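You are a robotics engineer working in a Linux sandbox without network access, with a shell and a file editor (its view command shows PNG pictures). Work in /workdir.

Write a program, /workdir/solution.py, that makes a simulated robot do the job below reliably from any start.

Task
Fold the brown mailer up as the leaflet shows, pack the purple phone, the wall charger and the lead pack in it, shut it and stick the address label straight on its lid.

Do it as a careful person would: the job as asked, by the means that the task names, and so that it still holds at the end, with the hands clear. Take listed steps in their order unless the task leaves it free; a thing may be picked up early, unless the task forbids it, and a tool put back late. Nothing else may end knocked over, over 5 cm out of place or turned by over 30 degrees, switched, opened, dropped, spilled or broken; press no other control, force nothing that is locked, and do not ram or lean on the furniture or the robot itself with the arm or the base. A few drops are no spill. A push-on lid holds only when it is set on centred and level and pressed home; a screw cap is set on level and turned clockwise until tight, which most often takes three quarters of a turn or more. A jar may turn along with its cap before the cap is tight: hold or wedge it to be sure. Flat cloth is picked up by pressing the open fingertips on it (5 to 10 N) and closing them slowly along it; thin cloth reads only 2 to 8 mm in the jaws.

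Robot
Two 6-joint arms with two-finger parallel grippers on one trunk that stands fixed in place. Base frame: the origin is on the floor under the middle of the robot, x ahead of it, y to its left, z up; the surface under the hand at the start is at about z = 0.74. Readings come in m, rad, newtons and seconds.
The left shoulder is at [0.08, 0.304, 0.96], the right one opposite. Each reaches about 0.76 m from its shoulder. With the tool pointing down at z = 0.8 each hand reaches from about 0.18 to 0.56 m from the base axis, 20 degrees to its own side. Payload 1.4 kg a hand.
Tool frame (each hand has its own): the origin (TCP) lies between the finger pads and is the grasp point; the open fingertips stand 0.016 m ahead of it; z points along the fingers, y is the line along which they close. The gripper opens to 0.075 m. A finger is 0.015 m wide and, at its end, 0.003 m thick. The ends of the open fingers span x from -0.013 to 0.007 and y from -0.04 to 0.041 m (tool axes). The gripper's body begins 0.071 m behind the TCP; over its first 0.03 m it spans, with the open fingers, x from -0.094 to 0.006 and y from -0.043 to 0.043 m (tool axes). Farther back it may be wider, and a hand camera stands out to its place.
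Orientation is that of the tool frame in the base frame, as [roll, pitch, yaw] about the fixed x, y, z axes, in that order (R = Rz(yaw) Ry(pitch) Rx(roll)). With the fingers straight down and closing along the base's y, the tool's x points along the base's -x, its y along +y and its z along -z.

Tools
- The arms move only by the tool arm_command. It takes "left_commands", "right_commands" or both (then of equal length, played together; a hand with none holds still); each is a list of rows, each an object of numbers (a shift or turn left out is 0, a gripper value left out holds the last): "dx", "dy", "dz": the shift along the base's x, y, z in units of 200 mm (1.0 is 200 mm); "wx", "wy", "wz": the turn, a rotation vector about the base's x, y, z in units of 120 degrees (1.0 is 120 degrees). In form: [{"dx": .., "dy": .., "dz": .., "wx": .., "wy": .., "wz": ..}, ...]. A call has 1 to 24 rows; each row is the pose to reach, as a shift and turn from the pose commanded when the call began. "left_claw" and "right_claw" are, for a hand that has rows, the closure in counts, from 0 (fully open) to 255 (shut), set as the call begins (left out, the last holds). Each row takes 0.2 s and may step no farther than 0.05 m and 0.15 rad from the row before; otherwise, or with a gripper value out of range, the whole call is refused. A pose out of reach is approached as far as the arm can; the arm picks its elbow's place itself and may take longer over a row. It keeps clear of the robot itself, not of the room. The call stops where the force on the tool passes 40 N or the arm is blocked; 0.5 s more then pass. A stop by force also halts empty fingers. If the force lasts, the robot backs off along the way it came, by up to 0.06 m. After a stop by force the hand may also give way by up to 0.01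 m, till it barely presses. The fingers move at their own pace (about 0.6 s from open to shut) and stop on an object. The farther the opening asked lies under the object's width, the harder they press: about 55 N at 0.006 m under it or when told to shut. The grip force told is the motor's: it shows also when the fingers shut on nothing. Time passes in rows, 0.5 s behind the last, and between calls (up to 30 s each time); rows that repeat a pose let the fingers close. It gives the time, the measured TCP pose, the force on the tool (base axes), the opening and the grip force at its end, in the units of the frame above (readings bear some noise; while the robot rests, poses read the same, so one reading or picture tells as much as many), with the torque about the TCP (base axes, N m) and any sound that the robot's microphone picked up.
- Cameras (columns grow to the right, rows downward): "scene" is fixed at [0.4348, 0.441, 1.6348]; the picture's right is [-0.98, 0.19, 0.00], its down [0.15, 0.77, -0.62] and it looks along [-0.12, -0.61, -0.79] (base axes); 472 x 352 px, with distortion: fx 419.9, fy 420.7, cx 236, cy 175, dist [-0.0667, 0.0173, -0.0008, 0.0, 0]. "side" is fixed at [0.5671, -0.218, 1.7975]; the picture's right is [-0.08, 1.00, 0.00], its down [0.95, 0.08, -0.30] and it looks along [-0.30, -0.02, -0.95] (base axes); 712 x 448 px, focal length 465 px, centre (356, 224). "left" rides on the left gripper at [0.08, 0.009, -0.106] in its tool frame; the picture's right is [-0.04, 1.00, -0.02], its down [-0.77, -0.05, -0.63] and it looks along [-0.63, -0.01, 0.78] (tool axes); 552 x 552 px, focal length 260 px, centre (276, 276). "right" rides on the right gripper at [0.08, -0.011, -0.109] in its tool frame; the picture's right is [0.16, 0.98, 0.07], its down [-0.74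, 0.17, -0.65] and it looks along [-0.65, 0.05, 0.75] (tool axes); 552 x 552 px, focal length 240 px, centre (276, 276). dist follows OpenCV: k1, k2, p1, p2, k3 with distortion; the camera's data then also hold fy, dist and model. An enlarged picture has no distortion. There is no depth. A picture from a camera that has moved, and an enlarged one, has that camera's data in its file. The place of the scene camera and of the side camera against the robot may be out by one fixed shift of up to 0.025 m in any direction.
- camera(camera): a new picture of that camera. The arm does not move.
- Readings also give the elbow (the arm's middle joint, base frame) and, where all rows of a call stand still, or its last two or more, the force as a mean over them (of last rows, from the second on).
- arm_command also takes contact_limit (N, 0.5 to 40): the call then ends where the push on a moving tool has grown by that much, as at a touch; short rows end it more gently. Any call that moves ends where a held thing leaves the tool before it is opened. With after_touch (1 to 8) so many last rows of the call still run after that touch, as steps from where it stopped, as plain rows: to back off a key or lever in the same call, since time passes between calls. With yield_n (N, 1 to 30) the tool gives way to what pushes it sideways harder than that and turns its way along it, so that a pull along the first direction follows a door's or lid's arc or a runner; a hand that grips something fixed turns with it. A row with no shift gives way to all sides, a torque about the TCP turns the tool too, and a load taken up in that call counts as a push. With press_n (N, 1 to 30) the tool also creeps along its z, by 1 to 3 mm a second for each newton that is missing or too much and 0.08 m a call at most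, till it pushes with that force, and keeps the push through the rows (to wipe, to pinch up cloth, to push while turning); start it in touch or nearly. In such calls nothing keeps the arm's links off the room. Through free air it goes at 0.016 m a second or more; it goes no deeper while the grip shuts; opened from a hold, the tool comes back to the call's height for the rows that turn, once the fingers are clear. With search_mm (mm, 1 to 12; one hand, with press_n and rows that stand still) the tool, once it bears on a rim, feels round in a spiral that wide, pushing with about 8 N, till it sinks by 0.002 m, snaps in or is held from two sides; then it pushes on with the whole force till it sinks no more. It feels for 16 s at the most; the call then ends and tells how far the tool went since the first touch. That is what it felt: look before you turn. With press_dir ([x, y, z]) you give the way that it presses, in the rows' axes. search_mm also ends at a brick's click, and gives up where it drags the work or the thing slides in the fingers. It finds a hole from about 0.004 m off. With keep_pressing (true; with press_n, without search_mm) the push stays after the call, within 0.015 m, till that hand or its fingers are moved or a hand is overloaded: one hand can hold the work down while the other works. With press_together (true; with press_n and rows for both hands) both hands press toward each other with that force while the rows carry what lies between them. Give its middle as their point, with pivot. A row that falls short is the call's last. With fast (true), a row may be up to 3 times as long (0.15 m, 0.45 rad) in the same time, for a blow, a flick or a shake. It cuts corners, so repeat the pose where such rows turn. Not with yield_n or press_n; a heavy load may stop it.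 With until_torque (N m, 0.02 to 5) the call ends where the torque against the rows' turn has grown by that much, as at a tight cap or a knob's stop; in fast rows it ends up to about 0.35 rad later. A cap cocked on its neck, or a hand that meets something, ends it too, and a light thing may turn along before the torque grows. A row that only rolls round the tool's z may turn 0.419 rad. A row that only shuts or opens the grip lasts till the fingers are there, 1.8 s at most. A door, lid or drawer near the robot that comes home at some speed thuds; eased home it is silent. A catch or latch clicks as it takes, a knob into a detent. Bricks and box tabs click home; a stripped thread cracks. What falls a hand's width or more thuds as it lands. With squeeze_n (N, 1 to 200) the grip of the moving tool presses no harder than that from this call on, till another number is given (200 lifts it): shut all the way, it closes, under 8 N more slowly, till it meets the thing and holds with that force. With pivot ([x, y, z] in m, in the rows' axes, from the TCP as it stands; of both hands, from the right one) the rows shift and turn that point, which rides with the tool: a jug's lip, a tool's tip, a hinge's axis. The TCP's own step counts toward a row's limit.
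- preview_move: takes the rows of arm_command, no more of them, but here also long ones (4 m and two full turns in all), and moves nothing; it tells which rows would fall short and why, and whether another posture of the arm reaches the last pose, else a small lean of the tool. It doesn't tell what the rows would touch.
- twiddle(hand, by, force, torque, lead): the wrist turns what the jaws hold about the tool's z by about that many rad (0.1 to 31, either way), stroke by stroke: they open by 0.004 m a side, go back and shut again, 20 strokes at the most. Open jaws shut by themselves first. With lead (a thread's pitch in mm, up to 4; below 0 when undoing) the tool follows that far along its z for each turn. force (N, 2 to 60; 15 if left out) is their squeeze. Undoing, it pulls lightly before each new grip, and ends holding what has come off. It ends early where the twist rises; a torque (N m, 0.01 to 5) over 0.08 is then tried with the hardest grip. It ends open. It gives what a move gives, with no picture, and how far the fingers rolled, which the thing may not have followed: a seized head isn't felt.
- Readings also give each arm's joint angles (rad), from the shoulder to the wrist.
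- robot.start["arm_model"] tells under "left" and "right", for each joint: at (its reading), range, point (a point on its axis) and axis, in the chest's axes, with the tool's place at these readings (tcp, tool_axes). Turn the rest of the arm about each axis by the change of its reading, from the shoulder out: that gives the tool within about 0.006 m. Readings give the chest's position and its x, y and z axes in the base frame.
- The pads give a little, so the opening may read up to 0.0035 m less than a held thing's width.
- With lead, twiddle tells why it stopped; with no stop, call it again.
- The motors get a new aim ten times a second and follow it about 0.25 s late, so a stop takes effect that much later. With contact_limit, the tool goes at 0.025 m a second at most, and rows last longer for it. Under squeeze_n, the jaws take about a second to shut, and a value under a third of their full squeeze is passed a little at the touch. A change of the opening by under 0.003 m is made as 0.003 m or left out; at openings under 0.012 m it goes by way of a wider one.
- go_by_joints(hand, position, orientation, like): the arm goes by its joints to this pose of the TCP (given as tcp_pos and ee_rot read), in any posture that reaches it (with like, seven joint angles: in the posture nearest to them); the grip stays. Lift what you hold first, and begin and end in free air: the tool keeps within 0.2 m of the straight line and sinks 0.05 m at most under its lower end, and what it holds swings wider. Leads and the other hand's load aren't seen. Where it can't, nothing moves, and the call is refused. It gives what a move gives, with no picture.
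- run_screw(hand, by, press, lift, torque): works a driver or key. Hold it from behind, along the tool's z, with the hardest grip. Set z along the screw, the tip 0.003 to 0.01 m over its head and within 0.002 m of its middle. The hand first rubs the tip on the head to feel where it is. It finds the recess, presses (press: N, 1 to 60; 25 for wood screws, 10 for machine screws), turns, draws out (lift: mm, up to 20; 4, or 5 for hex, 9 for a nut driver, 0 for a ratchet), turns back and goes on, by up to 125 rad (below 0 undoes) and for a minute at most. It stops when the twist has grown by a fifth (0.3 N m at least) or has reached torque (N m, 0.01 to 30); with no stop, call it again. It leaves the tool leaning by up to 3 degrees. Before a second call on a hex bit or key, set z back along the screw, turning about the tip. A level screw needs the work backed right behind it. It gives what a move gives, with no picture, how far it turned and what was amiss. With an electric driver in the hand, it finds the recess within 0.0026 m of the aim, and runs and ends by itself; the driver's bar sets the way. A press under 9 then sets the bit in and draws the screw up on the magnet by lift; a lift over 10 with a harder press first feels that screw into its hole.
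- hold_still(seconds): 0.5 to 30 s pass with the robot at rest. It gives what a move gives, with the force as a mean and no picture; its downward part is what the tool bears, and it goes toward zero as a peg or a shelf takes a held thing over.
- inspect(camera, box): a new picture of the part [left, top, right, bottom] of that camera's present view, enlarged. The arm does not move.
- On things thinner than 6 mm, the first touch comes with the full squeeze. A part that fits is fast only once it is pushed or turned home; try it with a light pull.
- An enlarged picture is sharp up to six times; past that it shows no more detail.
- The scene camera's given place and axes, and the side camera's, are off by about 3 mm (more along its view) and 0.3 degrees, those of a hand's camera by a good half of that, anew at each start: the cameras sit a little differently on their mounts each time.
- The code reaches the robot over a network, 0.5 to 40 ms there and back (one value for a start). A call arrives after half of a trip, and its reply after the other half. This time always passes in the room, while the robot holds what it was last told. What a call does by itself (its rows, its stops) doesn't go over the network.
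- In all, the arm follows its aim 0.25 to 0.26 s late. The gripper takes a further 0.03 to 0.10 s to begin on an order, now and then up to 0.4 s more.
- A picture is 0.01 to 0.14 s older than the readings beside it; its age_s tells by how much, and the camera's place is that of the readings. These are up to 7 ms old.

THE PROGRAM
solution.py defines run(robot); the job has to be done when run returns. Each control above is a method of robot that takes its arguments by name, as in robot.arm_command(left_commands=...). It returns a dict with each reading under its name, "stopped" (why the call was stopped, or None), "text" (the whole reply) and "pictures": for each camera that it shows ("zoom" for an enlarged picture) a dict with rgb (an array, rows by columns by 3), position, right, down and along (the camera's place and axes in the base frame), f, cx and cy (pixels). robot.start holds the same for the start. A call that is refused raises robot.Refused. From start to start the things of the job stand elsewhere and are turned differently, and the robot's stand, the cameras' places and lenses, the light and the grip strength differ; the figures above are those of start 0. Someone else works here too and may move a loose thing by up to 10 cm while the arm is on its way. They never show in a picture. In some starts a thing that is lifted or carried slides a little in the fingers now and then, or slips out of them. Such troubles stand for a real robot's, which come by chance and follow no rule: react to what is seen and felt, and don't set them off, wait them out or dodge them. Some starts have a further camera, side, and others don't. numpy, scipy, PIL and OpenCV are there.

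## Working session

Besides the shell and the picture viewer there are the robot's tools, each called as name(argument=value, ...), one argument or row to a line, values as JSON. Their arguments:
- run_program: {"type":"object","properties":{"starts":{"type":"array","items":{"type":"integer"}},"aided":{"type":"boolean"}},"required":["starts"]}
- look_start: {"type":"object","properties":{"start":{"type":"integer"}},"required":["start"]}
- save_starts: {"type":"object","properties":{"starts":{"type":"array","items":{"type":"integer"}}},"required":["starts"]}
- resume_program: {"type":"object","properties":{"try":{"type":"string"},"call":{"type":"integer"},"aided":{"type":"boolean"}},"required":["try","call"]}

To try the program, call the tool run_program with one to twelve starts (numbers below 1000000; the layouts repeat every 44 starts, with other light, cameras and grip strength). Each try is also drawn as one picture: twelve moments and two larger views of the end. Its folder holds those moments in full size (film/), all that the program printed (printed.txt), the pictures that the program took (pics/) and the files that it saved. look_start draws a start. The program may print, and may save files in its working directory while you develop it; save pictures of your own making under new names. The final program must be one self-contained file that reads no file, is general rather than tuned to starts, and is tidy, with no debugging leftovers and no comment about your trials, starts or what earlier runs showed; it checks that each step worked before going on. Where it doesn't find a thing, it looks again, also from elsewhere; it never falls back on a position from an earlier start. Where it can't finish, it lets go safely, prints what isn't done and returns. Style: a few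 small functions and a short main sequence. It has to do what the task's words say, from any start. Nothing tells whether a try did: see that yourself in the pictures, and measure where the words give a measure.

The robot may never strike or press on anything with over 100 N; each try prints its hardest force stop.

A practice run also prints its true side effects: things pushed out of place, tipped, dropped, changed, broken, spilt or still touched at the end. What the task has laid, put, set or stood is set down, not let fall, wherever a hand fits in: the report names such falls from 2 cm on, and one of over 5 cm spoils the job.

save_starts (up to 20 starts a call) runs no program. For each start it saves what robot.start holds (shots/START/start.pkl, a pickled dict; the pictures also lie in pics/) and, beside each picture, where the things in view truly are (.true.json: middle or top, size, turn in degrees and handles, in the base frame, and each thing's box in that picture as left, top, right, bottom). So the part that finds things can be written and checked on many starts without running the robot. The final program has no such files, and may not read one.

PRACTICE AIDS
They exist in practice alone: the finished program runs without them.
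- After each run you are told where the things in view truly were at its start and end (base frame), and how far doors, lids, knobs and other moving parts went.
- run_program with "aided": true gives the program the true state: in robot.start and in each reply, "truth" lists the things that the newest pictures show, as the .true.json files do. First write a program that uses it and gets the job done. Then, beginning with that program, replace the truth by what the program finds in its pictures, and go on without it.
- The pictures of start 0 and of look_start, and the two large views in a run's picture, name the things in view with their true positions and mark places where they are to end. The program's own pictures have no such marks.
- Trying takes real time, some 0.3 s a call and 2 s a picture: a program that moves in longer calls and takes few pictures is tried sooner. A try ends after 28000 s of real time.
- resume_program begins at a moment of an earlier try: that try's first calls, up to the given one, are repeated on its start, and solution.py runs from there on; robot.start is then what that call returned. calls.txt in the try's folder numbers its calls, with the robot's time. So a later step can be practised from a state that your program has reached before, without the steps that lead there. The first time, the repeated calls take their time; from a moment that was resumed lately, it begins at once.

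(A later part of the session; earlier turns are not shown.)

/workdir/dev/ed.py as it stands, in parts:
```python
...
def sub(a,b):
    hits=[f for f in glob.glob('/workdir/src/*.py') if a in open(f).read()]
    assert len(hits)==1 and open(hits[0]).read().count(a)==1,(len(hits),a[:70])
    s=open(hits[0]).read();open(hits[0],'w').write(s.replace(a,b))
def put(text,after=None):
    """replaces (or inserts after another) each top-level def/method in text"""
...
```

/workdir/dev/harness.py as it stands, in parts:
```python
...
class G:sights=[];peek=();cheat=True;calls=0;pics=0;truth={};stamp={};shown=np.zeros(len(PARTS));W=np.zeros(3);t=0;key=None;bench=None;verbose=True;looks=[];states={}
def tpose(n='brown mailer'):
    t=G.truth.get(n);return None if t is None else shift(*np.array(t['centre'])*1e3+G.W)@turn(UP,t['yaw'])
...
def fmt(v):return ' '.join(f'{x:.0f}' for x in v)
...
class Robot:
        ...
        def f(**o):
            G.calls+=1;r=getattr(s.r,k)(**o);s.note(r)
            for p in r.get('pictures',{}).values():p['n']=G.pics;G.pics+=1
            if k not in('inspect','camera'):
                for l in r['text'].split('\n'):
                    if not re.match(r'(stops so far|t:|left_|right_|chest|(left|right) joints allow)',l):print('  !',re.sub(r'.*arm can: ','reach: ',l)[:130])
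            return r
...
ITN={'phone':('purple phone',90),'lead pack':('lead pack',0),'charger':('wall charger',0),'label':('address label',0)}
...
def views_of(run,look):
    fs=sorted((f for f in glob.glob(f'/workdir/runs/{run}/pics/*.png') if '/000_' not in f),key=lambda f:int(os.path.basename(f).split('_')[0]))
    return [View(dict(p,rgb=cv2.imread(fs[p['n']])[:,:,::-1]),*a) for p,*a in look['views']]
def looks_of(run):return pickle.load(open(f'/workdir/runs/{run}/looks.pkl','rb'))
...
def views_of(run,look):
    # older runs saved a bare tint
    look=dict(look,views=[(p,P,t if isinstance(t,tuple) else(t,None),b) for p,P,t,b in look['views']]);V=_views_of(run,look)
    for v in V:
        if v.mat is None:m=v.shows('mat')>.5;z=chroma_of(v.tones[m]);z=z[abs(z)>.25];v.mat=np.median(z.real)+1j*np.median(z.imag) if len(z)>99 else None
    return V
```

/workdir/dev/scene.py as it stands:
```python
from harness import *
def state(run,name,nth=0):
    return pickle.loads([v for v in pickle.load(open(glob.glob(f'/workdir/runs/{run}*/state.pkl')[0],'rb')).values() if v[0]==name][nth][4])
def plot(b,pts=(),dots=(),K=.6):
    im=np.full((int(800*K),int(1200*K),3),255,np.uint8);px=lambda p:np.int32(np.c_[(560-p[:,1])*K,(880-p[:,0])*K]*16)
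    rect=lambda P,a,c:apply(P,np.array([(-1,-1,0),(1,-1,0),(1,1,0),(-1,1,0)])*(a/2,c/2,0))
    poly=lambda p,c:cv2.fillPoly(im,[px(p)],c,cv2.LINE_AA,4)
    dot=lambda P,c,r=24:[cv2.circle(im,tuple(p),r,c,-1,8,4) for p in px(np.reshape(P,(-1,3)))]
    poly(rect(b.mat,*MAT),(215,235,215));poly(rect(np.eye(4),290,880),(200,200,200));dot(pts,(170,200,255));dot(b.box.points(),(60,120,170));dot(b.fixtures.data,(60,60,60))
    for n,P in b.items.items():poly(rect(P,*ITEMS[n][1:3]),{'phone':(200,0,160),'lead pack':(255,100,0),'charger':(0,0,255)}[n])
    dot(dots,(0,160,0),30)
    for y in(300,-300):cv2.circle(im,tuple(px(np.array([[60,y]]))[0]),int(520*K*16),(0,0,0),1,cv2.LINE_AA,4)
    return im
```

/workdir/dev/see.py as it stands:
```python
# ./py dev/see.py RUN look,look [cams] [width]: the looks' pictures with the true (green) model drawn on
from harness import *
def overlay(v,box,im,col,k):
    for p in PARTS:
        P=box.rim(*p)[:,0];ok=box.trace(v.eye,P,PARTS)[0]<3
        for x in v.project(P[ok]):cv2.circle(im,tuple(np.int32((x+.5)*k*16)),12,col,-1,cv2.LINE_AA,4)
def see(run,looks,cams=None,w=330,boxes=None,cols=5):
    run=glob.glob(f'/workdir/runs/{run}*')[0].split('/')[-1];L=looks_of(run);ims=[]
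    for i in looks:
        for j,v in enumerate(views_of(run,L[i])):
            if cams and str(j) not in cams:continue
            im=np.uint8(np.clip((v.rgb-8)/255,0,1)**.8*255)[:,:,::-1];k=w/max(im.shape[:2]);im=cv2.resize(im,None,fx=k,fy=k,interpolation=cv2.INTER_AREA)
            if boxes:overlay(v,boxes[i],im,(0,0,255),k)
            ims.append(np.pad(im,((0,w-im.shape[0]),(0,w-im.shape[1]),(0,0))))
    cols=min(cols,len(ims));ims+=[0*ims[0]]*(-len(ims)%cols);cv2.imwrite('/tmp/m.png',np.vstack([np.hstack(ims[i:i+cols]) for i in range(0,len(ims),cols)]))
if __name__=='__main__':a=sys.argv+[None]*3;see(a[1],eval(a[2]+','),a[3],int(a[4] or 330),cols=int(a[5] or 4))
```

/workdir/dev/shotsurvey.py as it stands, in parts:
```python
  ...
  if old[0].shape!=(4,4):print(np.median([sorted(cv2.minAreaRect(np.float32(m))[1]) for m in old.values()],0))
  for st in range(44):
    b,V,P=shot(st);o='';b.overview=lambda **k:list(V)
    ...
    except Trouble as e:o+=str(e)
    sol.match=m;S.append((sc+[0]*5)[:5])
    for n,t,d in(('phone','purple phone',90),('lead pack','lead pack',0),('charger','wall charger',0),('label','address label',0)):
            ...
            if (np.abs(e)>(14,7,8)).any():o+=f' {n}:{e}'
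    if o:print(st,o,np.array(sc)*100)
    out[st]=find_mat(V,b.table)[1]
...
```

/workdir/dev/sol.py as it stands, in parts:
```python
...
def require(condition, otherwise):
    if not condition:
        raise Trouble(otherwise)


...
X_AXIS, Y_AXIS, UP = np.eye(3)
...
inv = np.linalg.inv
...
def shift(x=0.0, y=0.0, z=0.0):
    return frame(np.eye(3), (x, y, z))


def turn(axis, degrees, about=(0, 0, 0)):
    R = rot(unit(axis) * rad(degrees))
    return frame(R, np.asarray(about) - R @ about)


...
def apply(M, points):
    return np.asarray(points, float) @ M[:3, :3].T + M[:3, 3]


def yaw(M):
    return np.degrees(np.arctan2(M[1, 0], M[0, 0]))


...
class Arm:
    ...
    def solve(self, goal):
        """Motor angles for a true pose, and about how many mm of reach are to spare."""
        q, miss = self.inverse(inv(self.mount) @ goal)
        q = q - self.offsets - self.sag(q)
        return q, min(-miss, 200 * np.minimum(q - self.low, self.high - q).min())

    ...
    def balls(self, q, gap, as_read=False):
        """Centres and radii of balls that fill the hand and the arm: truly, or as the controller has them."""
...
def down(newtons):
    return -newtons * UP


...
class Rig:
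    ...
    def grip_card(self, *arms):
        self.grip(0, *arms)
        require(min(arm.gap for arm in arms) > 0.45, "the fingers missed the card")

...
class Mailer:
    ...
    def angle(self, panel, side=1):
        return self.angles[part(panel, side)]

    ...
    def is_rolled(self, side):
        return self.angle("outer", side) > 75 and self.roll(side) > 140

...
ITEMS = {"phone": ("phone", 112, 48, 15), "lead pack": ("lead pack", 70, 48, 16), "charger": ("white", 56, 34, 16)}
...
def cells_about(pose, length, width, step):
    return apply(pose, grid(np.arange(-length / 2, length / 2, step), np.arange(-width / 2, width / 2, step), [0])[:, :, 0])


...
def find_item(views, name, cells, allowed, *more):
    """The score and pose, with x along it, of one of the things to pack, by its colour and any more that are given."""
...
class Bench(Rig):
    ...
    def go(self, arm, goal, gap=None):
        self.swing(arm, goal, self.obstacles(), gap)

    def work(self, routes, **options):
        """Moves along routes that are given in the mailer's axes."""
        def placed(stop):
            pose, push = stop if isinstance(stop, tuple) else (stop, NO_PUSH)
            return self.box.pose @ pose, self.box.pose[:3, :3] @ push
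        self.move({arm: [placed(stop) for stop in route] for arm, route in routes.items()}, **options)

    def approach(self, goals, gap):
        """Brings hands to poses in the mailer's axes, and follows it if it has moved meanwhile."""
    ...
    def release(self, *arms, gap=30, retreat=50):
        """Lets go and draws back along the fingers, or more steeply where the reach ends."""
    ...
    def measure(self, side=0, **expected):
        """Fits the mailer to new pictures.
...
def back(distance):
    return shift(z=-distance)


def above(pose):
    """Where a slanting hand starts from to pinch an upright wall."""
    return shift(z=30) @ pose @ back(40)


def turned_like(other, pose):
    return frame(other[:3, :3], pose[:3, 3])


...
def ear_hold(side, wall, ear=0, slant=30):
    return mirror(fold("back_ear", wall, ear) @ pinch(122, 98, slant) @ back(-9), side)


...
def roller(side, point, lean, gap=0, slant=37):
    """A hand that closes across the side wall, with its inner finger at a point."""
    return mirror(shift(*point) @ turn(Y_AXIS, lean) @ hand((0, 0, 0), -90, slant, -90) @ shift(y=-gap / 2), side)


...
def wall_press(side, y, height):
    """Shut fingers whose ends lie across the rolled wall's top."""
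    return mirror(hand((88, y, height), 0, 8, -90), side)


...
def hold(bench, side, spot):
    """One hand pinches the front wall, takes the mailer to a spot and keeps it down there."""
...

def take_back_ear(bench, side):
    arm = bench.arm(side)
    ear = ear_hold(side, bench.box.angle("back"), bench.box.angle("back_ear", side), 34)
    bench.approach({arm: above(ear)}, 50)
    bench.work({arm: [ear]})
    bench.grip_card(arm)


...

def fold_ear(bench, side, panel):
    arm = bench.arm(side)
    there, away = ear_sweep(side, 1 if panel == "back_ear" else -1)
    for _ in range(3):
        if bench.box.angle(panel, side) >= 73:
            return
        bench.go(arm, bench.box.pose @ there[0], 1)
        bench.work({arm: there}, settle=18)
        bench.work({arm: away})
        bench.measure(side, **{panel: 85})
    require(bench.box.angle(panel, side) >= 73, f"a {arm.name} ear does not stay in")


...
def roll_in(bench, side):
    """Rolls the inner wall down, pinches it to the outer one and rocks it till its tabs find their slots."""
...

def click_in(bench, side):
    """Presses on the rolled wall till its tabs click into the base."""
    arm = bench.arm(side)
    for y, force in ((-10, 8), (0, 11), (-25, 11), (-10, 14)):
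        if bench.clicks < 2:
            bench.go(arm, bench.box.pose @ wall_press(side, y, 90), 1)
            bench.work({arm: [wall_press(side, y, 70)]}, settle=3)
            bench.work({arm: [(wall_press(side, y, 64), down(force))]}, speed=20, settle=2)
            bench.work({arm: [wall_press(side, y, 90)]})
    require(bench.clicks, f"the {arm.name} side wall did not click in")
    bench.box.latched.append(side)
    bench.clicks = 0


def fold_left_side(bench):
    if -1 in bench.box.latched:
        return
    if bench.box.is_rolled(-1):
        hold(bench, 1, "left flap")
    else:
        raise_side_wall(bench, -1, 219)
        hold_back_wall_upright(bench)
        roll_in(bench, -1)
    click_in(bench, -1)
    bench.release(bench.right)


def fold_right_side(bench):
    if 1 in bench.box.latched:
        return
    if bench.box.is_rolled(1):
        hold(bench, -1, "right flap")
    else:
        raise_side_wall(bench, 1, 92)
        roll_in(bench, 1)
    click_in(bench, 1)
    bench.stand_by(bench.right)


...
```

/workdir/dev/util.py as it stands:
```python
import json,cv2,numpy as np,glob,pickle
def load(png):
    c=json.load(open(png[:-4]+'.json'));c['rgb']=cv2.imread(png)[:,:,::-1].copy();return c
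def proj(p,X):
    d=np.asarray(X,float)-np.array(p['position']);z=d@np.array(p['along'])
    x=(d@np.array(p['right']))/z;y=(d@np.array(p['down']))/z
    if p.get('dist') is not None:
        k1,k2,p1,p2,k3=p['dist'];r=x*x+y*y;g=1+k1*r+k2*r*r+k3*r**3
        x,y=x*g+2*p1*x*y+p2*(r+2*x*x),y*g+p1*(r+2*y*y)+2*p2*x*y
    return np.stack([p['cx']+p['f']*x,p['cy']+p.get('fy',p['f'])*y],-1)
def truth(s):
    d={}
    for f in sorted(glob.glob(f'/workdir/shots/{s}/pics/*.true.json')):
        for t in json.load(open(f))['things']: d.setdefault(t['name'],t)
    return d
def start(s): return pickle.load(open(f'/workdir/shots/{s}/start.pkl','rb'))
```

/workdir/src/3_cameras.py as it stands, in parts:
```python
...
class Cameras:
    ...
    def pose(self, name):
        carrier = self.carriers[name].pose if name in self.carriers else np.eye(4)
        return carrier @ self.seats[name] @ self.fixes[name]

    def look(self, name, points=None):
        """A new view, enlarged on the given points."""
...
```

```bash
cd /workdir && cat > dev/itemeval.py <<'E'
from harness import *
import harness,io,contextlib;harness.keep=lambda *a,**k:0
def one(d):
    run=d.split('/')[-2];L=looks_of(run);out=[];cnt={}
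    for i,l in enumerate(L):
        if l['kind']=='item' and ITN[l['name']][0] in l['fresh']:
            n=l['name'];cnt[n]=cnt.get(n,0)+1
            if cnt[n]>3:continue
            G.truth=l['truth'];G.W=l['W'];T=tpose(ITN[n][0])@turn(UP,ITN[n][1]);V=views_of(run,l)
            with contextlib.redirect_stdout(io.StringIO()):s,P=sol.find_item(V,n,cells_about(shift(*T[:2,3],l['pose'][2,3]),200,200,2),True,'thing')
            e=lambda P:np.r_[apply(inv(T),P[:3,3])[:2]+(8*(n=='charger'),0),(yaw(P)-yaw(T)+90)%180-90]
            out.append((run,i,n,s,e(P),e(l['pose'])))
    return out
if __name__=='__main__':
    from multiprocessing import Pool
    with Pool(2) as p:R=sum(p.map(one,sorted(glob.glob(f'/workdir/runs/{sys.argv[1]}*/looks.pkl')),1),[])
    for n in ITEMS:
        r=[x for x in R if x[2]==n];print(n,len(r),np.percentile([x[3] for x in r],[0,5,50])*100,'new',np.percentile(np.abs([x[4] for x in r]),[90,100],axis=0).ravel(),'old',np.percentile(np.abs([x[5] for x in r]),[90,100],axis=0).ravel())
    for x in R:
        if x[3]<.4 or (abs(x[4])>(9,6,8)).any():print(*x[:3],f'{x[3]:.2f}',x[4])
E
./py dev/itemeval.py '10[4-7]'; ls shots | wc -l; sed -i 's/for st in range(44):/for st in sorted(map(int,__import__("os").listdir("\/workdir\/shots"))):/; s/S.append((sc+\[0\]\*5)\[:5\])/S.append(sc[:2]+sc[-3:])/; s/;pickle.dump(out.*//; s/print(st,o,np.array(sc)\*100)/print(st,o)/' dev/shotsurvey.py; timeout 500 ./py dev/shotsurvey.py
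```

```text
phone 57 [41.3 45.3 52.7] new [5.6 4.  2.  8.5 5.9 3. ] old [5.8 4.8 2.  7.2 6.1 4. ]
lead pack 56 [43.1 47.5 69.3] new [ 8.7  5.2  2.  11.6  6.   4. ] old [ 10.4   5.3   4.  188.3 157.2  88. ]
charger 56 [43.5 53.9 75.1] new [ 30.8   6.6  10.5 100.8 108.9  62. ] old [5.4 6.  3.  7.4 8.2 9. ]
104_start101 67 charger 0.43 [ 47.5 100.3 -62. ]
104_start106 7 lead pack 0.74 [-11.6  -1.2  -2. ]
104_start106 9 charger 0.71 [-100.8    6.1   44. ]
104_start107 53 charger 0.67 [-47.3  95.6 -12. ]
105_start106 7 lead pack 0.74 [-11.6  -1.2   1. ]
105_start106 9 charger 0.71 [-100.8    6.1   44. ]
105_start106 11 lead pack 0.64 [-10.4  -2.8  -2. ]
105_start106 18 charger 0.54 [-0.2  6.  -1. ]
105_start221 22 charger 0.69 [-1.5 -7.4 -1. ]
105_start221 57 charger 0.62 [ 14.3 108.9  38. ]
105_start227 11 charger 0.80 [-61.8  69.9   9. ]
107_start310 7 lead pack 0.65 [4. 6. 3.]
107_start326 7 lead pack 0.75 [-10.4  -2.8  -2. ]
107_start326 8 charger 0.73 [ 6.7  7.1 -1. ]
107_start326 9 charger 0.71 [-100.8    6.1   44. ]
60
[[ 42. 150.  45.  51.  51.]
 [ 56. 163.  49.  67.  71.]
 [ 67. 178.  55.  75.  77.]]
```

```bash
cd /workdir && ./py - <<'E'
from scene import *
b=state('107_start315','trouble');a=b.right
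print(fmt([*b.spots['left roll'][:2,3],yaw(b.spots['left roll'])]),fmt([*b.box.pose[:2,3],yaw(b.box.pose)]),b.box.angle('back'),b.box.angle('back_ear',1))
for B,w,e in((b.spots['left roll'],72,0),(b.box.pose,72,0),(b.box.pose,b.box.angle('back'),b.box.angle('back_ear',1)),(b.box.pose,80,5)):
  for f in(above,lambda p:p@back(20),lambda p:p):
    q,sp=a.solve(B@f(ear_hold(1,w,e,34)));c,r=a.balls(q,50);d=b.fixtures.query(c)[0]-r;i=d.argmin();print(f'{sp:.0f} #{i} {fmt(c[i])} r{r[i]:.0f} d{d[i]:.0f}',end=' | ')
  print()
E
./py dev/see.py 107_start315 45 023 400 3
```

```text
380 0 -90 382 5 -89 68.83141610213448 -5.884162732239064
69 #37 457 -299 839 r20 d20 | 80 #37 454 -282 799 r20 d27 | 87 #36 460 -240 817 r9 d35 | 
59 #37 466 -292 840 r20 d14 | 70 #37 463 -275 799 r20 d21 | 77 #36 467 -233 817 r9 d31 | 
-15 #37 489 -290 832 r20 d-9 | 24 #36 491 -249 821 r9 d3 | 38 #36 485 -232 811 r9 d22 | 
113 #37 440 -292 844 r20 d38 | 113 #37 440 -275 803 r20 d40 | 114 #37 439 -258 791 r20 d47 | 
```

View /tmp/m.png

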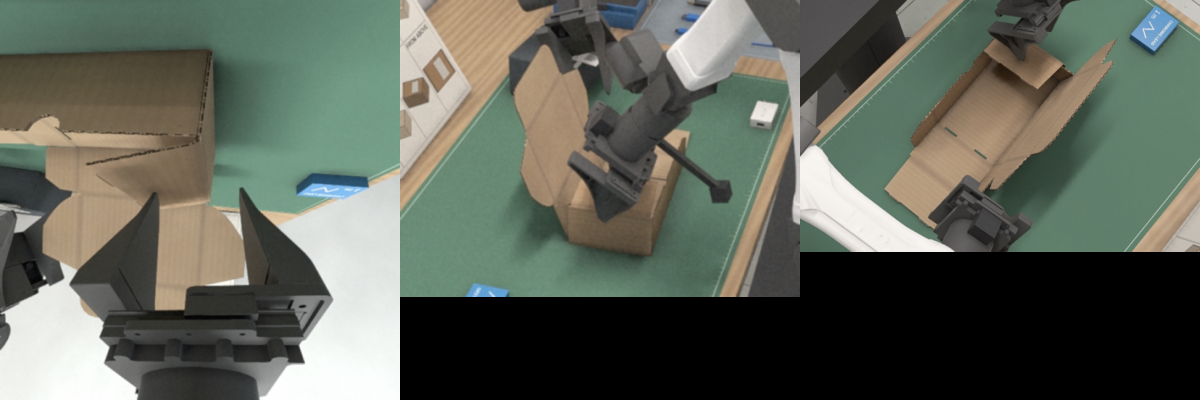

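```bash
cd /workdir && ./last 310 133 136 107 | cut -c1-130; ./last 333 111 114 107 | cut -c1-130; ./py - <<'E'
from ed import *
put('''def take_back_ear(bench, side):
    arm, wall = bench.arm(side), bench.box.angle("back")
    ear = turned_like(ear_hold(side, wall + 6, 0, 34), ear_hold(side, wall, bench.box.angle("back_ear", side), 34))
    bench.approach({arm: above(ear)}, 50)
    bench.work({arm: [ear]})
    bench.grip_card(arm)
''')
put('''def roll_in(bench, side, stops):
    """Brings the inner wall down to the outer one, and rocks both in a loose grip till the tabs find their slots."""
    arm = bench.arm(side)
    for gap, point, lean, force in stops + ROCKING:
        bench.work({arm: [(roller(side, point, lean, 0, 41), down(force))]}, speed=30, settle=3, gap=gap)
    bench.release(arm, retreat=0)
    bench.work({arm: [roller(side, (88, 0, 90), 0)]})
    bench.measure(side, outer=(90, 50), top=(90, 50), inner=(90, 55))
    require(bench.box.is_rolled(side), f"the {arm.name} side wall does not stay rolled in")
''')
put('''def click_in(bench, side):
    """Presses on the rolled wall till its tabs click into the base."""
    arm = bench.arm(side)
    for y, force in ((-10, 8), (0, 11), (-25, 11), (-10, 13)):
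        if bench.clicks < 2:
            bench.go(arm, bench.box.pose @ wall_press(side, y, 90), 1)
            bench.work({arm: [wall_press(side, y, 70)]}, settle=3)
            bench.work({arm: [(wall_press(side, y, 64), down(force))]}, speed=20, settle=2)
            bench.work({arm: [wall_press(side, y, 90)]})
    require(bench.clicks, f"the {arm.name} side wall did not click in")
    bench.box.latched.append(side)
    bench.clicks = 0
''')
put('''def rock_again(bench, side):
    """For a side wall that is rolled, but whose tabs stand beside their slots."""
    hold(bench, -side, bench.arm(side).name + " flap")
    bench.go(bench.arm(side), bench.box.pose @ roller(side, (88, 0, 90), 0), 30)
    roll_in(bench, side, [(30, (88, 2, 28), 0, 0)])
''','roll_in')
sub('''def fold_ear(bench, side, panel):''','''# The fingers' gap, place, lean and force downward, step by step.
ROLLING = [(50, (72, 2, 46), 0, 2), (50, (73, 5, 31), 0, 2.5), (35, (78, 5, 28), -3, 1.5), (27, (81, 5, 26), -5, 1)]
ROCKING = [(17, (86, 2, 25), -5, 0), (8.2, (89, 2, 28), -3, 0), (8.2, (90, 2, 28), -10, 0), (8.2, (90, 2, 25), -10, 5),
           (8.2, (88, 2, 25), -3, 5), (13, (88, 2, 26), -3, 1)]


def fold_ear(bench, side, panel):''')
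sub('''        hold(bench, 1, "left flap")
''','''        rock_again(bench, -1)
''')
sub('''        hold(bench, -1, "right flap")
''','''        rock_again(bench, 1)
''')
sub("roll_in(bench, -1)","roll_in(bench, -1, ROLLING)")
sub("roll_in(bench, 1)","roll_in(bench, 1, ROLLING)")
E
cat >> dev/harness.py <<'E'
_load2=load
def load(data,robot):
    b=_load2(data,robot);C=b.cameras
    if not hasattr(C,'palettes'):C.palettes={n:(t,None) for n,t in C.tints.items()}
    return b
E
./build; ./do "fold_left_side;fold_right_side"
```

```text
#133 slide_alon22 |l g0/38 f-4 -1 -9 p-52 -83 -2|r g0/40 f-1 0 -6 p-57 248 -2
 ! stopped in row 21 (right hand): the force on the tool passed its limit at 40 N (the readings are from after the stop); the comm
#135 slide_alon23 [335 -12 -172] |l g0/38 f0 0 0 p-34 -98 0|r g0/0 f0 0 0 p-138 262 -2
TROUBLE in raise_front_wall 135 Trouble: stopped in row 21 (right hand): the force on the tool passed its limit at 40 N (the readi
#136 let_go4 |l g0/39 f0 0 -1 p-35 -98 1
#111 slide_alon22 |l g0/40 f1 0 -7 p59 252 -2|r g0/40 f1 -1 -8 p55 -89 -3
 ! stopped in row 6 (left hand): the force on the tool passed its limit at 41 N (the readings are from after the stop); the comman
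#113 slide_alon23 [311 -25 13] |l g0/0 f0 0 0 p178 230 -3|r g0/41 f0 0 0 p21 -78 -3
TROUBLE in raise_front_wall 113 Trouble: stopped in row 6 (left hand): the force on the tool passed its limit at 41 N (the reading
#114 let_go4 |l g0/0 f0 0 -1 p178 230 -2
```

resume_program(
  try="107_start338",
  call=265,
  aided=true,
)

```text
start 338: the program ran to its end; ended at 564 s after 115 calls; force stops 0; side effects: mailer right back ear is still touched; picture: runs/108_start338/film.png
truly, at the start (base frame, m): brown mailer middle [0.235, 0.097, 0.74], turned -80.0 degrees; purple phone middle [0.491, 0.331, 0.746], turned -79.0 degrees; brown mailer inside top [0.239, 0.098, 0.741], turned -80.0 degrees; wall charger middle [0.25, 0.412, 0.747], turned 158.0 degrees; lead pack middle [0.392, 0.44, 0.747], turned 106.0 degrees; address label middle [0.402, -0.199, 0.814], turned -60.0 degrees; brown mailer right outer wall middle [0.256, -0.023, 0.74], turned to -0.0 degrees (shut 90.0, open 0.0); brown mailer right wall top middle [0.262, -0.056, 0.74], turned to 0.0 degrees (shut 90.0, open 0.0); brown mailer right back ear middle [0.339, 0.001, 0.74], turned to 0.0 degrees (shut 90.0, open 0.0); brown mailer right inner wall middle [0.268, -0.088, 0.74], turned to 0.0 degrees (shut 90.0, open 0.0); brown mailer right front ear middle [0.171, -0.029, 0.74], turned to -0.0 degrees (shut 90.0, open 0.0); brown mailer back wall middle [0.321, 0.112, 0.74], turned to -0.0 degrees (shut 90.0, open 0.0); brown mailer right lid wing middle [0.425, 0.023, 0.74], turned to 0.0 degrees (shut 90.0, open 0.0); brown mailer front wall middle [0.15, 0.082, 0.74], turned to -0.0 degrees (shut 90.0, open 0.0); brown mailer left inner wall middle [0.203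, 0.282, 0.74], turned to 0.0 degrees (shut 90.0, open 0.0); brown mailer lid middle [0.406, 0.127, 0.74], turned to -0.0 degrees (shut 90.0, open 0.0)
truly, at the end (base frame, m): brown mailer middle [0.454, 0.184, 0.74], turned -91.0 degrees; purple phone middle [0.499, 0.46, 0.746], turned -138.0 degrees; brown mailer inside top [0.458, 0.184, 0.741], turned -91.0 degrees; wall charger middle [0.25, 0.413, 0.747], turned 157.0 degrees; lead pack middle [0.388, 0.439, 0.747], turned 105.0 degrees; address label middle [0.402, -0.199, 0.814], turned -60.0 degrees; brown mailer right back ear middle [0.51, 0.07, 0.769], turned to -0.2 degrees (shut 90.0, open 0.0); brown mailer left wall top middle [0.455, 0.273, 0.803], turned to 73.6 degrees (shut 90.0, open 0.0); brown mailer right lid wing middle [0.516, 0.078, 0.858], turned to -0.6 degrees (shut 90.0, open 0.0); brown mailer left inner wall middle [0.455, 0.27, 0.773], turned to 104.4 degrees (shut 90.0, open 0.0); brown mailer right outer wall middle [0.452, 0.062, 0.74], turned to 0.6 degrees (shut 90.0, open 0.0); brown mailer left outer wall middle [0.455, 0.275, 0.771], turned to 89.6 degrees (shut 90.0, open 0.0); brown mailer left front ear middle [0.421, 0.273, 0.771], turned to 89.5 degrees (shut 90.0, open 0.0); brown mailer right wall top middle [0.451, 0.029, 0.741], turned to 1.2 degrees (shut 90.0, open 0.0); brown mailer left lid wing middle [0.522, 0.289, 0.858], turned to -8.0 degrees (shut 90.0, open 0.0); brown mailer left back ear middle [0.488, 0.272, 0.771], turned to 89.5 degrees (shut 90.0, open 0.0)
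truly, parts that move: brown mailer right outer wall turns from 90 (shut) to 0 (open) degrees: -0 at the start, -0 to 1.9 on the way, 0.6 at the end; brown mailer right wall top turns from 90 (shut) to 0 (open) degrees: 0 at the start, -0.1 to 2.4 on the way, 1.2 at the end; brown mailer right back ear turns from 90 (shut) to 0 (open) degrees: 0 at the start, -4.9 to 0.3 on the way, -0.2 at the end; brown mailer right inner wall turns from 90 (shut) to 0 (open) degrees: 0 at the start, -0.1 to 2.2 on the way, 1.2 at the end; brown mailer right front ear turns from 90 (shut) to 0 (open) degrees: -0 at the start, -12.1 to -0 on the way, -1.1 at the end; brown mailer back wall turns from 90 (shut) to 0 (open) degrees: -0 at the start, -0.8 to 147.7 on the way, 70.6 at the end; brown mailer right lid wing turns from 90 (shut) to 0 (open) degrees: 0 at the start, -1.1 to 1.4 on the way, -0.6 at the end; brown mailer front wall turns from 90 (shut) to 0 (open) degrees: -0 at the start, -0 to 146.7 on the way, 85.3 at the end
```

resume_program(
  try="107_start317",
  call=326,
  aided=true,
)

```text
start 317: the program ran to its end; ended at 595 s after 102 calls; force stops 0; side effects: mailer right back ear is still touched; picture: runs/109_start317/film.png
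truly, at the start (base frame, m): brown mailer middle [0.357, 0.018, 0.745], turned -107.0 degrees; purple phone middle [0.411, 0.258, 0.753], turned -94.0 degrees; brown mailer inside top [0.361, 0.017, 0.746], turned -107.0 degrees; wall charger middle [0.671, 0.123, 0.752], turned 64.0 degrees; lead pack middle [0.581, 0.159, 0.752], turned -170.0 degrees; address label middle [0.462, -0.362, 0.819], turned -66.0 degrees; brown mailer right wall top middle [0.311, -0.13, 0.745], turned to -0.0 degrees (shut 90.0, open 0.0); brown mailer right outer wall middle [0.321, -0.098, 0.745], turned to -0.0 degrees (shut 90.0, open 0.0); brown mailer right inner wall middle [0.301, -0.161, 0.745], turned to -0.0 degrees (shut 90.0, open 0.0); brown mailer right front ear middle [0.242, -0.064, 0.745], turned to -0.0 degrees (shut 90.0, open 0.0); brown mailer right back ear middle [0.405, -0.115, 0.745], turned to -0.0 degrees (shut 90.0, open 0.0); brown mailer front wall middle [0.274, 0.044, 0.745], turned to 0.0 degrees (shut 90.0, open 0.0); brown mailer back wall middle [0.44, -0.007, 0.745], turned to -0.0 degrees (shut 90.0, open 0.0); brown mailer right lid wing middle [0.492, -0.134, 0.745], turned to 0.0 degrees (shut 90.0, open 0.0); brown mailer lid middle [0.522, -0.033, 0.745], turned to -0.0 degrees (shut 90.0, open 0.0); label feeder middle [0.499, -0.346, 0.782], turned -66.0 degrees
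truly, at the end (base frame, m): brown mailer middle [0.381, 0.048, 0.745], turned -83.0 degrees; purple phone middle [0.276, -0.29, 0.752], turned -164.0 degrees; brown mailer inside top [0.385, 0.049, 0.746], turned -83.0 degrees; wall charger middle [0.364, 0.318, 0.752], turned 165.0 degrees; lead pack middle [0.514, 0.267, 0.752], turned 164.0 degrees; address label middle [0.462, -0.362, 0.819], turned -66.0 degrees; brown mailer right back ear middle [0.449, -0.058, 0.775], turned to 0.8 degrees (shut 90.0, open 0.0); brown mailer left inner wall middle [0.37, 0.147, 0.808], turned to 63.8 degrees (shut 90.0, open 0.0); brown mailer left wall top middle [0.367, 0.176, 0.797], turned to 47.6 degrees (shut 90.0, open 0.0); brown mailer left lid wing middle [0.425, 0.16, 0.863], turned to -6.9 degrees (shut 90.0, open 0.0); brown mailer right outer wall middle [0.395, -0.073, 0.746], turned to 0.7 degrees (shut 90.0, open 0.0); brown mailer right lid wing middle [0.446, -0.051, 0.863], turned to 0.5 degrees (shut 90.0, open 0.0); brown mailer right wall top middle [0.399, -0.106, 0.746], turned to 1.2 degrees (shut 90.0, open 0.0); brown mailer left front ear middle [0.338, 0.133, 0.777], turned to 87.6 degrees (shut 90.0, open 0.0); brown mailer left outer wall middle [0.369, 0.158, 0.77], turned to 51.7 degrees (shut 90.0, open 0.0); brown mailer left back ear middle [0.401, 0.14, 0.774], turned to 88.7 degrees (shut 90.0, open 0.0)
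truly, parts that move: brown mailer right wall top turns from 90 (shut) to 0 (open) degrees: -0 at the start, -0 to 2.4 on the way, 1.2 at the end; brown mailer right outer wall turns from 90 (shut) to 0 (open) degrees: -0 at the start, -0 to 1.9 on the way, 0.7 at the end; brown mailer right inner wall turns from 90 (shut) to 0 (open) degrees: -0 at the start, -0 to 2 on the way, 1.2 at the end; brown mailer right front ear turns from 90 (shut) to 0 (open) degrees: -0 at the start, -12.6 to -0 on the way, -1.2 at the end; brown mailer right back ear turns from 90 (shut) to 0 (open) degrees: -0 at the start, -5.6 to 1.2 on the way, 0.8 at the end; brown mailer front wall turns from 90 (shut) to 0 (open) degrees: 0 at the start, 0 to 146.9 on the way, 85.9 at the end; brown mailer back wall turns from 90 (shut) to 0 (open) degrees: -0 at the start, -2.4 to 148.2 on the way, 68.6 at the end; brown mailer right lid wing turns from 90 (shut) to 0 (open) degrees: 0 at the start, 0 to 1.3 on the way, 0.5 at the end
```

```bash
cd /workdir && cat > dev/rolls.py <<'E'
import glob,re,sys
for f in sorted(glob.glob(f'/workdir/runs/{sys.argv[1]}*/log.txt')):
    s={};o='';last=None
    for l in open(f):
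        for k,v in re.findall(r'(\w+)=(-?\d+)',l):s[k]=v
        m=re.search(r'/(roll_in4|click_in8) .*\|([lr]) g(\d+)/(\d+)',l)
        if m:
            h=m.group(2)
            if h!=last and o:print(o);o=''
            if not o:o=f"{f.split('/')[-2].replace('_start','/')} {h} "
            last=h
            if int(m.group(3))<16:o+=f"{'c' if 'click' in m.group(1) else ''}{s.get(h+'t')}"+(f"({m.group(4)}N)" if 'roll' in m.group(1) and int(m.group(4))>9 else '')+' '
    if o:print(o)
E
./py dev/rolls.py '10[89]'; grep -hE '^(==|TROUBLE|NEAR|MOVED)' runs/10[89]*/log.txt | cut -c1-100
```

```text
108/338 l 74 74(29N) 74(30N) 74 74 c74 c74 c74 c74 
109/317 l 72 72(37N) 72(18N) 72 72 c51 c51 c48 c48 
TROUBLE 380 the left side wall did not click in
TROUBLE 428 the left side wall did not click in
```

```bash
cd /workdir && grep -E 'roll_in|hold_back_[89]' runs/108_start338/log.txt runs/109_start317/log.txt -h | sed -E 's,^(#[0-9]+) [a-z_]*/,\1 ,; s/ +/ /g' | cut -c1-100; cat > dev/x1.py <<'E'
G.verbose=False;arm=bench.left;side=-1
def rep(n):
    for c in('left','scene'):bench.cameras.look(c)
    P=inv(tpose())@arm.pose
    print(n,wall(side),f'g{arm.gap:.1f}/{arm.squeeze:.0f} p{fmt(P[:3,3])} y',np.round(np.degrees(P[:3,1]))[1:])
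bench.go(arm,bench.box.pose@roller(side,(88,0,90),0),30);rep('start')
for gap,pt,lean,f in [(30,(88,2,28),0,0),(17,(88,2,28),0,0),(8.2,(88,2,28),0,0),(8.2,(88,2,28),-5,0),(8.2,(94,2,28),-5,0),(8.2,(100,2,28),0,2),(8.2,(88,2,28),5,2),(8.2,(82,2,28),5,2),(17,(88,2,28),0,0),(17,(100,2,28),0,2)]:
    bench.work({arm:[(roller(side,pt,lean,0,41),down(f))]},speed=30,settle=3,gap=gap);rep((gap,pt[0],lean,f))
E
./do "EXP 'x1'"
```

```text
#328 hold_back_8 [446 184 -90] lbe=90 |r g1/55 f0 1 -5 p115 56 37
#332 hold_back_9 LOOK8 [446 184 -90] : e-1 -0 -0 lfe-4 lbe+8 lt-6 li+6 q0.73 ~B91
#333 hold_back_8 |r g1/55 f0 0 -5 p115 55 35
#337 hold_back_9 LOOK9 [446 184 -90] : e-1 -0 -0 lfe-4 lbe+8 lt-6 li+6 q0.72 ~B90
#338 hold_back_8 |r g1/54 f0 0 -5 p115 56 35
#342 hold_back_9 LOOK10 [446 184 -90] : e-1 -0 -0 lfe-4 lbe+8 lt-6 li+5 q0.68 ~B88
#343 roll_in4 lt=102 |l g50/0 f-1 2 -3 p-68 -5 42
#344 roll_in4 li=30 |l g50/1 f0 2 -3 p-70 -6 25
#345 roll_in4 [448 185 -92] li=41 |l g35/1 f-1 2 -3 p-75 -7 24
#346 roll_in4 [449 184 -92] li=54 |l g26/1 f0 2 -3 p-81 -7 24
#348 roll_in4 [451 182 -92] lt=85 li=83 |l g16/3 f-1 -2 3 p-86 -7 25
#350 roll_in4 [450 181 -92] lt=74 li=104 |l g9/3 f-1 -2 3 p-89 -7 26
#351 roll_in4 [450 180 -91] li=107 |l g9/29 f-1 -1 3 p-91 -7 25
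#352 roll_in4 |l g9/30 f-1 0 -3 p-90 -7 25
#354 roll_in4 [451 180 -91] |l g8/1 f-1 0 -4 p-88 -13 19
#355 roll_in4 [451 181 -91] F=85 |l g13/0 f0 -1 2 p-91 -15 18
#356 roll_in5 |l g13/0 f0 -1 1 p-91 -15 18
#357 roll_in5 [451 180 -91] |l g30/0 f0 0 0 p-92 -17 17
#358 roll_in5 |l g30/0 f0 0 0 p-93 -17 17
#359 roll_in6 [450 180 -91] |l g30/0 f0 -1 1 p-94 -7 89
#363 roll_in7 LOOK11 [450 180 -91] : e-1 1 -0 lfe-5 lbe+7 rt+4 lt+18 li-26 q0.71 ~B87
#385 hold_back_8 lbe=90 lt=54 |r g1/58 f0 1 -5 p116 55 34
#389 hold_back_9 LOOK7 [384 45 -84] : e1 -0 -0 lfe-4 lbe+6 rw+5 q0.74 ~B87 L6
#390 roll_in4 lt=83 li=38 |l g50/0 f-1 1 -1 p-69 -1 42
#391 roll_in4 lt=89 li=48 |l g50/0 f0 0 -1 p-72 1 25
#392 roll_in4 lt=94 li=52 |l g35/0 f-1 2 -2 p-74 2 23
#393 roll_in4 lt=100 li=58 |l g28/2 f0 2 -3 p-81 4 23
#394 roll_in4 [385 45 -84] lfe=91 lbe=93 lt=87 li=80 |l g17/4 f0 -1 1 p-83 3 23
#396 roll_in4 [384 45 -84] lbe=90 lt=72 li=108 |l g7/2 f0 -1 2 p-88 3 24
#397 roll_in4 |l g9/37 f-1 -2 5 p-89 4 25
#399 roll_in4 [384 44 -84] |l g10/18 f-1 -1 -1 p-90 -1 17
#401 roll_in4 [383 44 -83] |l g7/0 f-1 -2 0 p-89 -1 15
#402 roll_in4 li=105 |l g13/0 f-1 -1 2 p-86 3 21
#403 roll_in5 |l g13/0 f0 1 -1 p-85 4 22
#404 roll_in5 |l g30/0 f0 -1 1 p-86 4 21
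#405 roll_in5 |l g30/0 f0 1 -1 p-84 4 22
#406 roll_in6 |l g30/0 f0 0 0 p-88 6 90
#410 roll_in7 LOOK8 [383 44 -83] : e-0 -1 -1 lfe-6 lbe+7 rw+7 lo+5 lt+15 li-6 q0.68 ~B84 L11 T-4
```

resume_program(
  try="108_start338",
  call=380,
  aided=true,
)

```text
start 338: the program ran to its end; ended at 589 s after 35 calls; force stops 0; side effects: mailer right back ear is still touched; mailer left inner is still touched; picture: runs/110_start338/film.png
truly, at the start (base frame, m): brown mailer middle [0.235, 0.097, 0.74], turned -80.0 degrees; purple phone middle [0.491, 0.331, 0.746], turned -79.0 degrees; brown mailer inside top [0.239, 0.098, 0.741], turned -80.0 degrees; wall charger middle [0.25, 0.412, 0.747], turned 158.0 degrees; lead pack middle [0.392, 0.44, 0.747], turned 106.0 degrees; address label middle [0.402, -0.199, 0.814], turned -60.0 degrees; brown mailer right outer wall middle [0.256, -0.023, 0.74], turned to -0.0 degrees (shut 90.0, open 0.0); brown mailer right wall top middle [0.262, -0.056, 0.74], turned to 0.0 degrees (shut 90.0, open 0.0); brown mailer right back ear middle [0.339, 0.001, 0.74], turned to 0.0 degrees (shut 90.0, open 0.0); brown mailer right inner wall middle [0.268, -0.088, 0.74], turned to 0.0 degrees (shut 90.0, open 0.0); brown mailer right front ear middle [0.171, -0.029, 0.74], turned to -0.0 degrees (shut 90.0, open 0.0); brown mailer back wall middle [0.321, 0.112, 0.74], turned to -0.0 degrees (shut 90.0, open 0.0); brown mailer right lid wing middle [0.425, 0.023, 0.74], turned to 0.0 degrees (shut 90.0, open 0.0); brown mailer front wall middle [0.15, 0.082, 0.74], turned to -0.0 degrees (shut 90.0, open 0.0); brown mailer left inner wall middle [0.203, 0.282, 0.74], turned to 0.0 degrees (shut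 90.0, open 0.0); brown mailer lid middle [0.406, 0.127, 0.74], turned to -0.0 degrees (shut 90.0, open 0.0)
truly, at the end (base frame, m): brown mailer middle [0.454, 0.185, 0.74], turned -91.0 degrees; purple phone middle [0.499, 0.46, 0.746], turned -138.0 degrees; brown mailer inside top [0.458, 0.185, 0.741], turned -91.0 degrees; wall charger middle [0.25, 0.413, 0.747], turned 157.0 degrees; lead pack middle [0.388, 0.439, 0.747], turned 105.0 degrees; address label middle [0.402, -0.199, 0.814], turned -60.0 degrees; brown mailer left outer wall middle [0.456, 0.276, 0.771], turned to 89.6 degrees (shut 90.0, open 0.0); brown mailer left inner wall middle [0.455, 0.271, 0.772], turned to 97.0 degrees (shut 90.0, open 0.0); brown mailer right back ear middle [0.51, 0.071, 0.769], turned to -0.5 degrees (shut 90.0, open 0.0); brown mailer left front ear middle [0.422, 0.274, 0.772], turned to 89.5 degrees (shut 90.0, open 0.0); brown mailer left wall top middle [0.456, 0.274, 0.802], turned to 83.4 degrees (shut 90.0, open 0.0); brown mailer left back ear middle [0.488, 0.273, 0.771], turned to 89.5 degrees (shut 90.0, open 0.0); brown mailer right lid wing middle [0.516, 0.078, 0.858], turned to -0.6 degrees (shut 90.0, open 0.0); brown mailer right outer wall middle [0.452, 0.063, 0.74], turned to 0.6 degrees (shut 90.0, open 0.0); brown mailer right wall top middle [0.451, 0.03, 0.741], turned to 1.2 degrees (shut 90.0, open 0.0); brown mailer right inner wall middle [0.45, -0.003, 0.742], turned to 1.2 degrees (shut 90.0, open 0.0)
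truly, parts that move: brown mailer right outer wall turns from 90 (shut) to 0 (open) degrees: -0 at the start, -0 to 1.9 on the way, 0.6 at the end; brown mailer right wall top turns from 90 (shut) to 0 (open) degrees: 0 at the start, 0 to 2.4 on the way, 1.2 at the end; brown mailer right back ear turns from 90 (shut) to 0 (open) degrees: 0 at the start, -4.9 to 0.2 on the way, -0.5 at the end; brown mailer right inner wall turns from 90 (shut) to 0 (open) degrees: 0 at the start, -0.1 to 2.2 on the way, 1.2 at the end; brown mailer right front ear turns from 90 (shut) to 0 (open) degrees: -0 at the start, -1.2 to -0 on the way, -1.1 at the end; brown mailer back wall turns from 90 (shut) to 0 (open) degrees: -0 at the start, -0 to 82.2 on the way, 70.6 at the end; brown mailer right lid wing turns from 90 (shut) to 0 (open) degrees: 0 at the start, -1.1 to 1.4 on the way, -0.6 at the end; brown mailer front wall turns from 90 (shut) to 0 (open) degrees: -0 at the start, -0 to 91.9 on the way, 85.3 at the end
```

```bash
cd /workdir && cat runs/110*/log.txt | cut -c1-150
```

```text
resumed 108_start338 trouble 380 0.21
start o89.6 t73.4 i104.4 tab 83.8 2.4 fe89.5 be89.5 g30.0/0 p-89 0 91 y [0. 0.]
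(30, 88, 0, 0) o89.6 t73.4 i104.3 tab 83.7 2.4 fe89.5 be89.5 g30.0/0 p-88 3 30 y [ 0. -0.]
(17, 88, 0, 0) o89.6 t73.4 i104.2 tab 83.6 2.4 fe89.5 be89.5 g16.9/0 p-87 3 30 y [ 0. -0.]
(8.2, 88, 0, 0) o89.6 t74.3 i103.4 tab 83.7 2.4 fe89.5 be89.5 g8.2/1 p-88 3 30 y [ 0. -0.]
(8.2, 88, -5, 0) o90.4 t73.1 i104.5 tab 83.6 2.4 fe90.9 be91.3 g8.9/6 p-88 3 29 y [-1.  4.]
  ! stopped in row 4 (left hand): the held thing left the tool; the commanded pose is now the measured one
(8.2, 94, -5, 0) o89.7 t77.5 i102.8 tab 86.4 2.0 fe89.5 be89.5 g8.4/1 p-90 4 30 y [1. 4.]
(8.2, 100, 0, 2) o89.6 t81.3 i99.0 tab 86.4 1.7 fe89.5 be89.5 g8.2/1 p-89 4 28 y [ 2. -2.]
(8.2, 88, 5, 2) o89.6 t81.7 i97.5 tab 85.2 1.7 fe89.5 be89.5 g8.6/3 p-87 3 28 y [ 1. -5.]
  ! stopped in row 4 (left hand): the held thing left the tool; the commanded pose is now the measured one
(8.2, 82, 5, 2) o89.6 t82.4 i96.9 tab 85.3 1.7 fe89.5 be89.5 g8.4/1 p-88 3 27 y [-0. -4.]
(17, 88, 0, 0) o89.6 t82.5 i96.8 tab 85.3 1.7 fe89.5 be89.5 g17.3/0 p-87 -1 25 y [ 0. -0.]
(17, 100, 0, 2) o89.6 t83.4 i97.0 tab 86.5 1.6 fe89.5 be89.5 g17.5/1 p-94 -1 25 y [ 1. -1.]
== #413 EXP 'x1' t588 [450 181 -91] 
```

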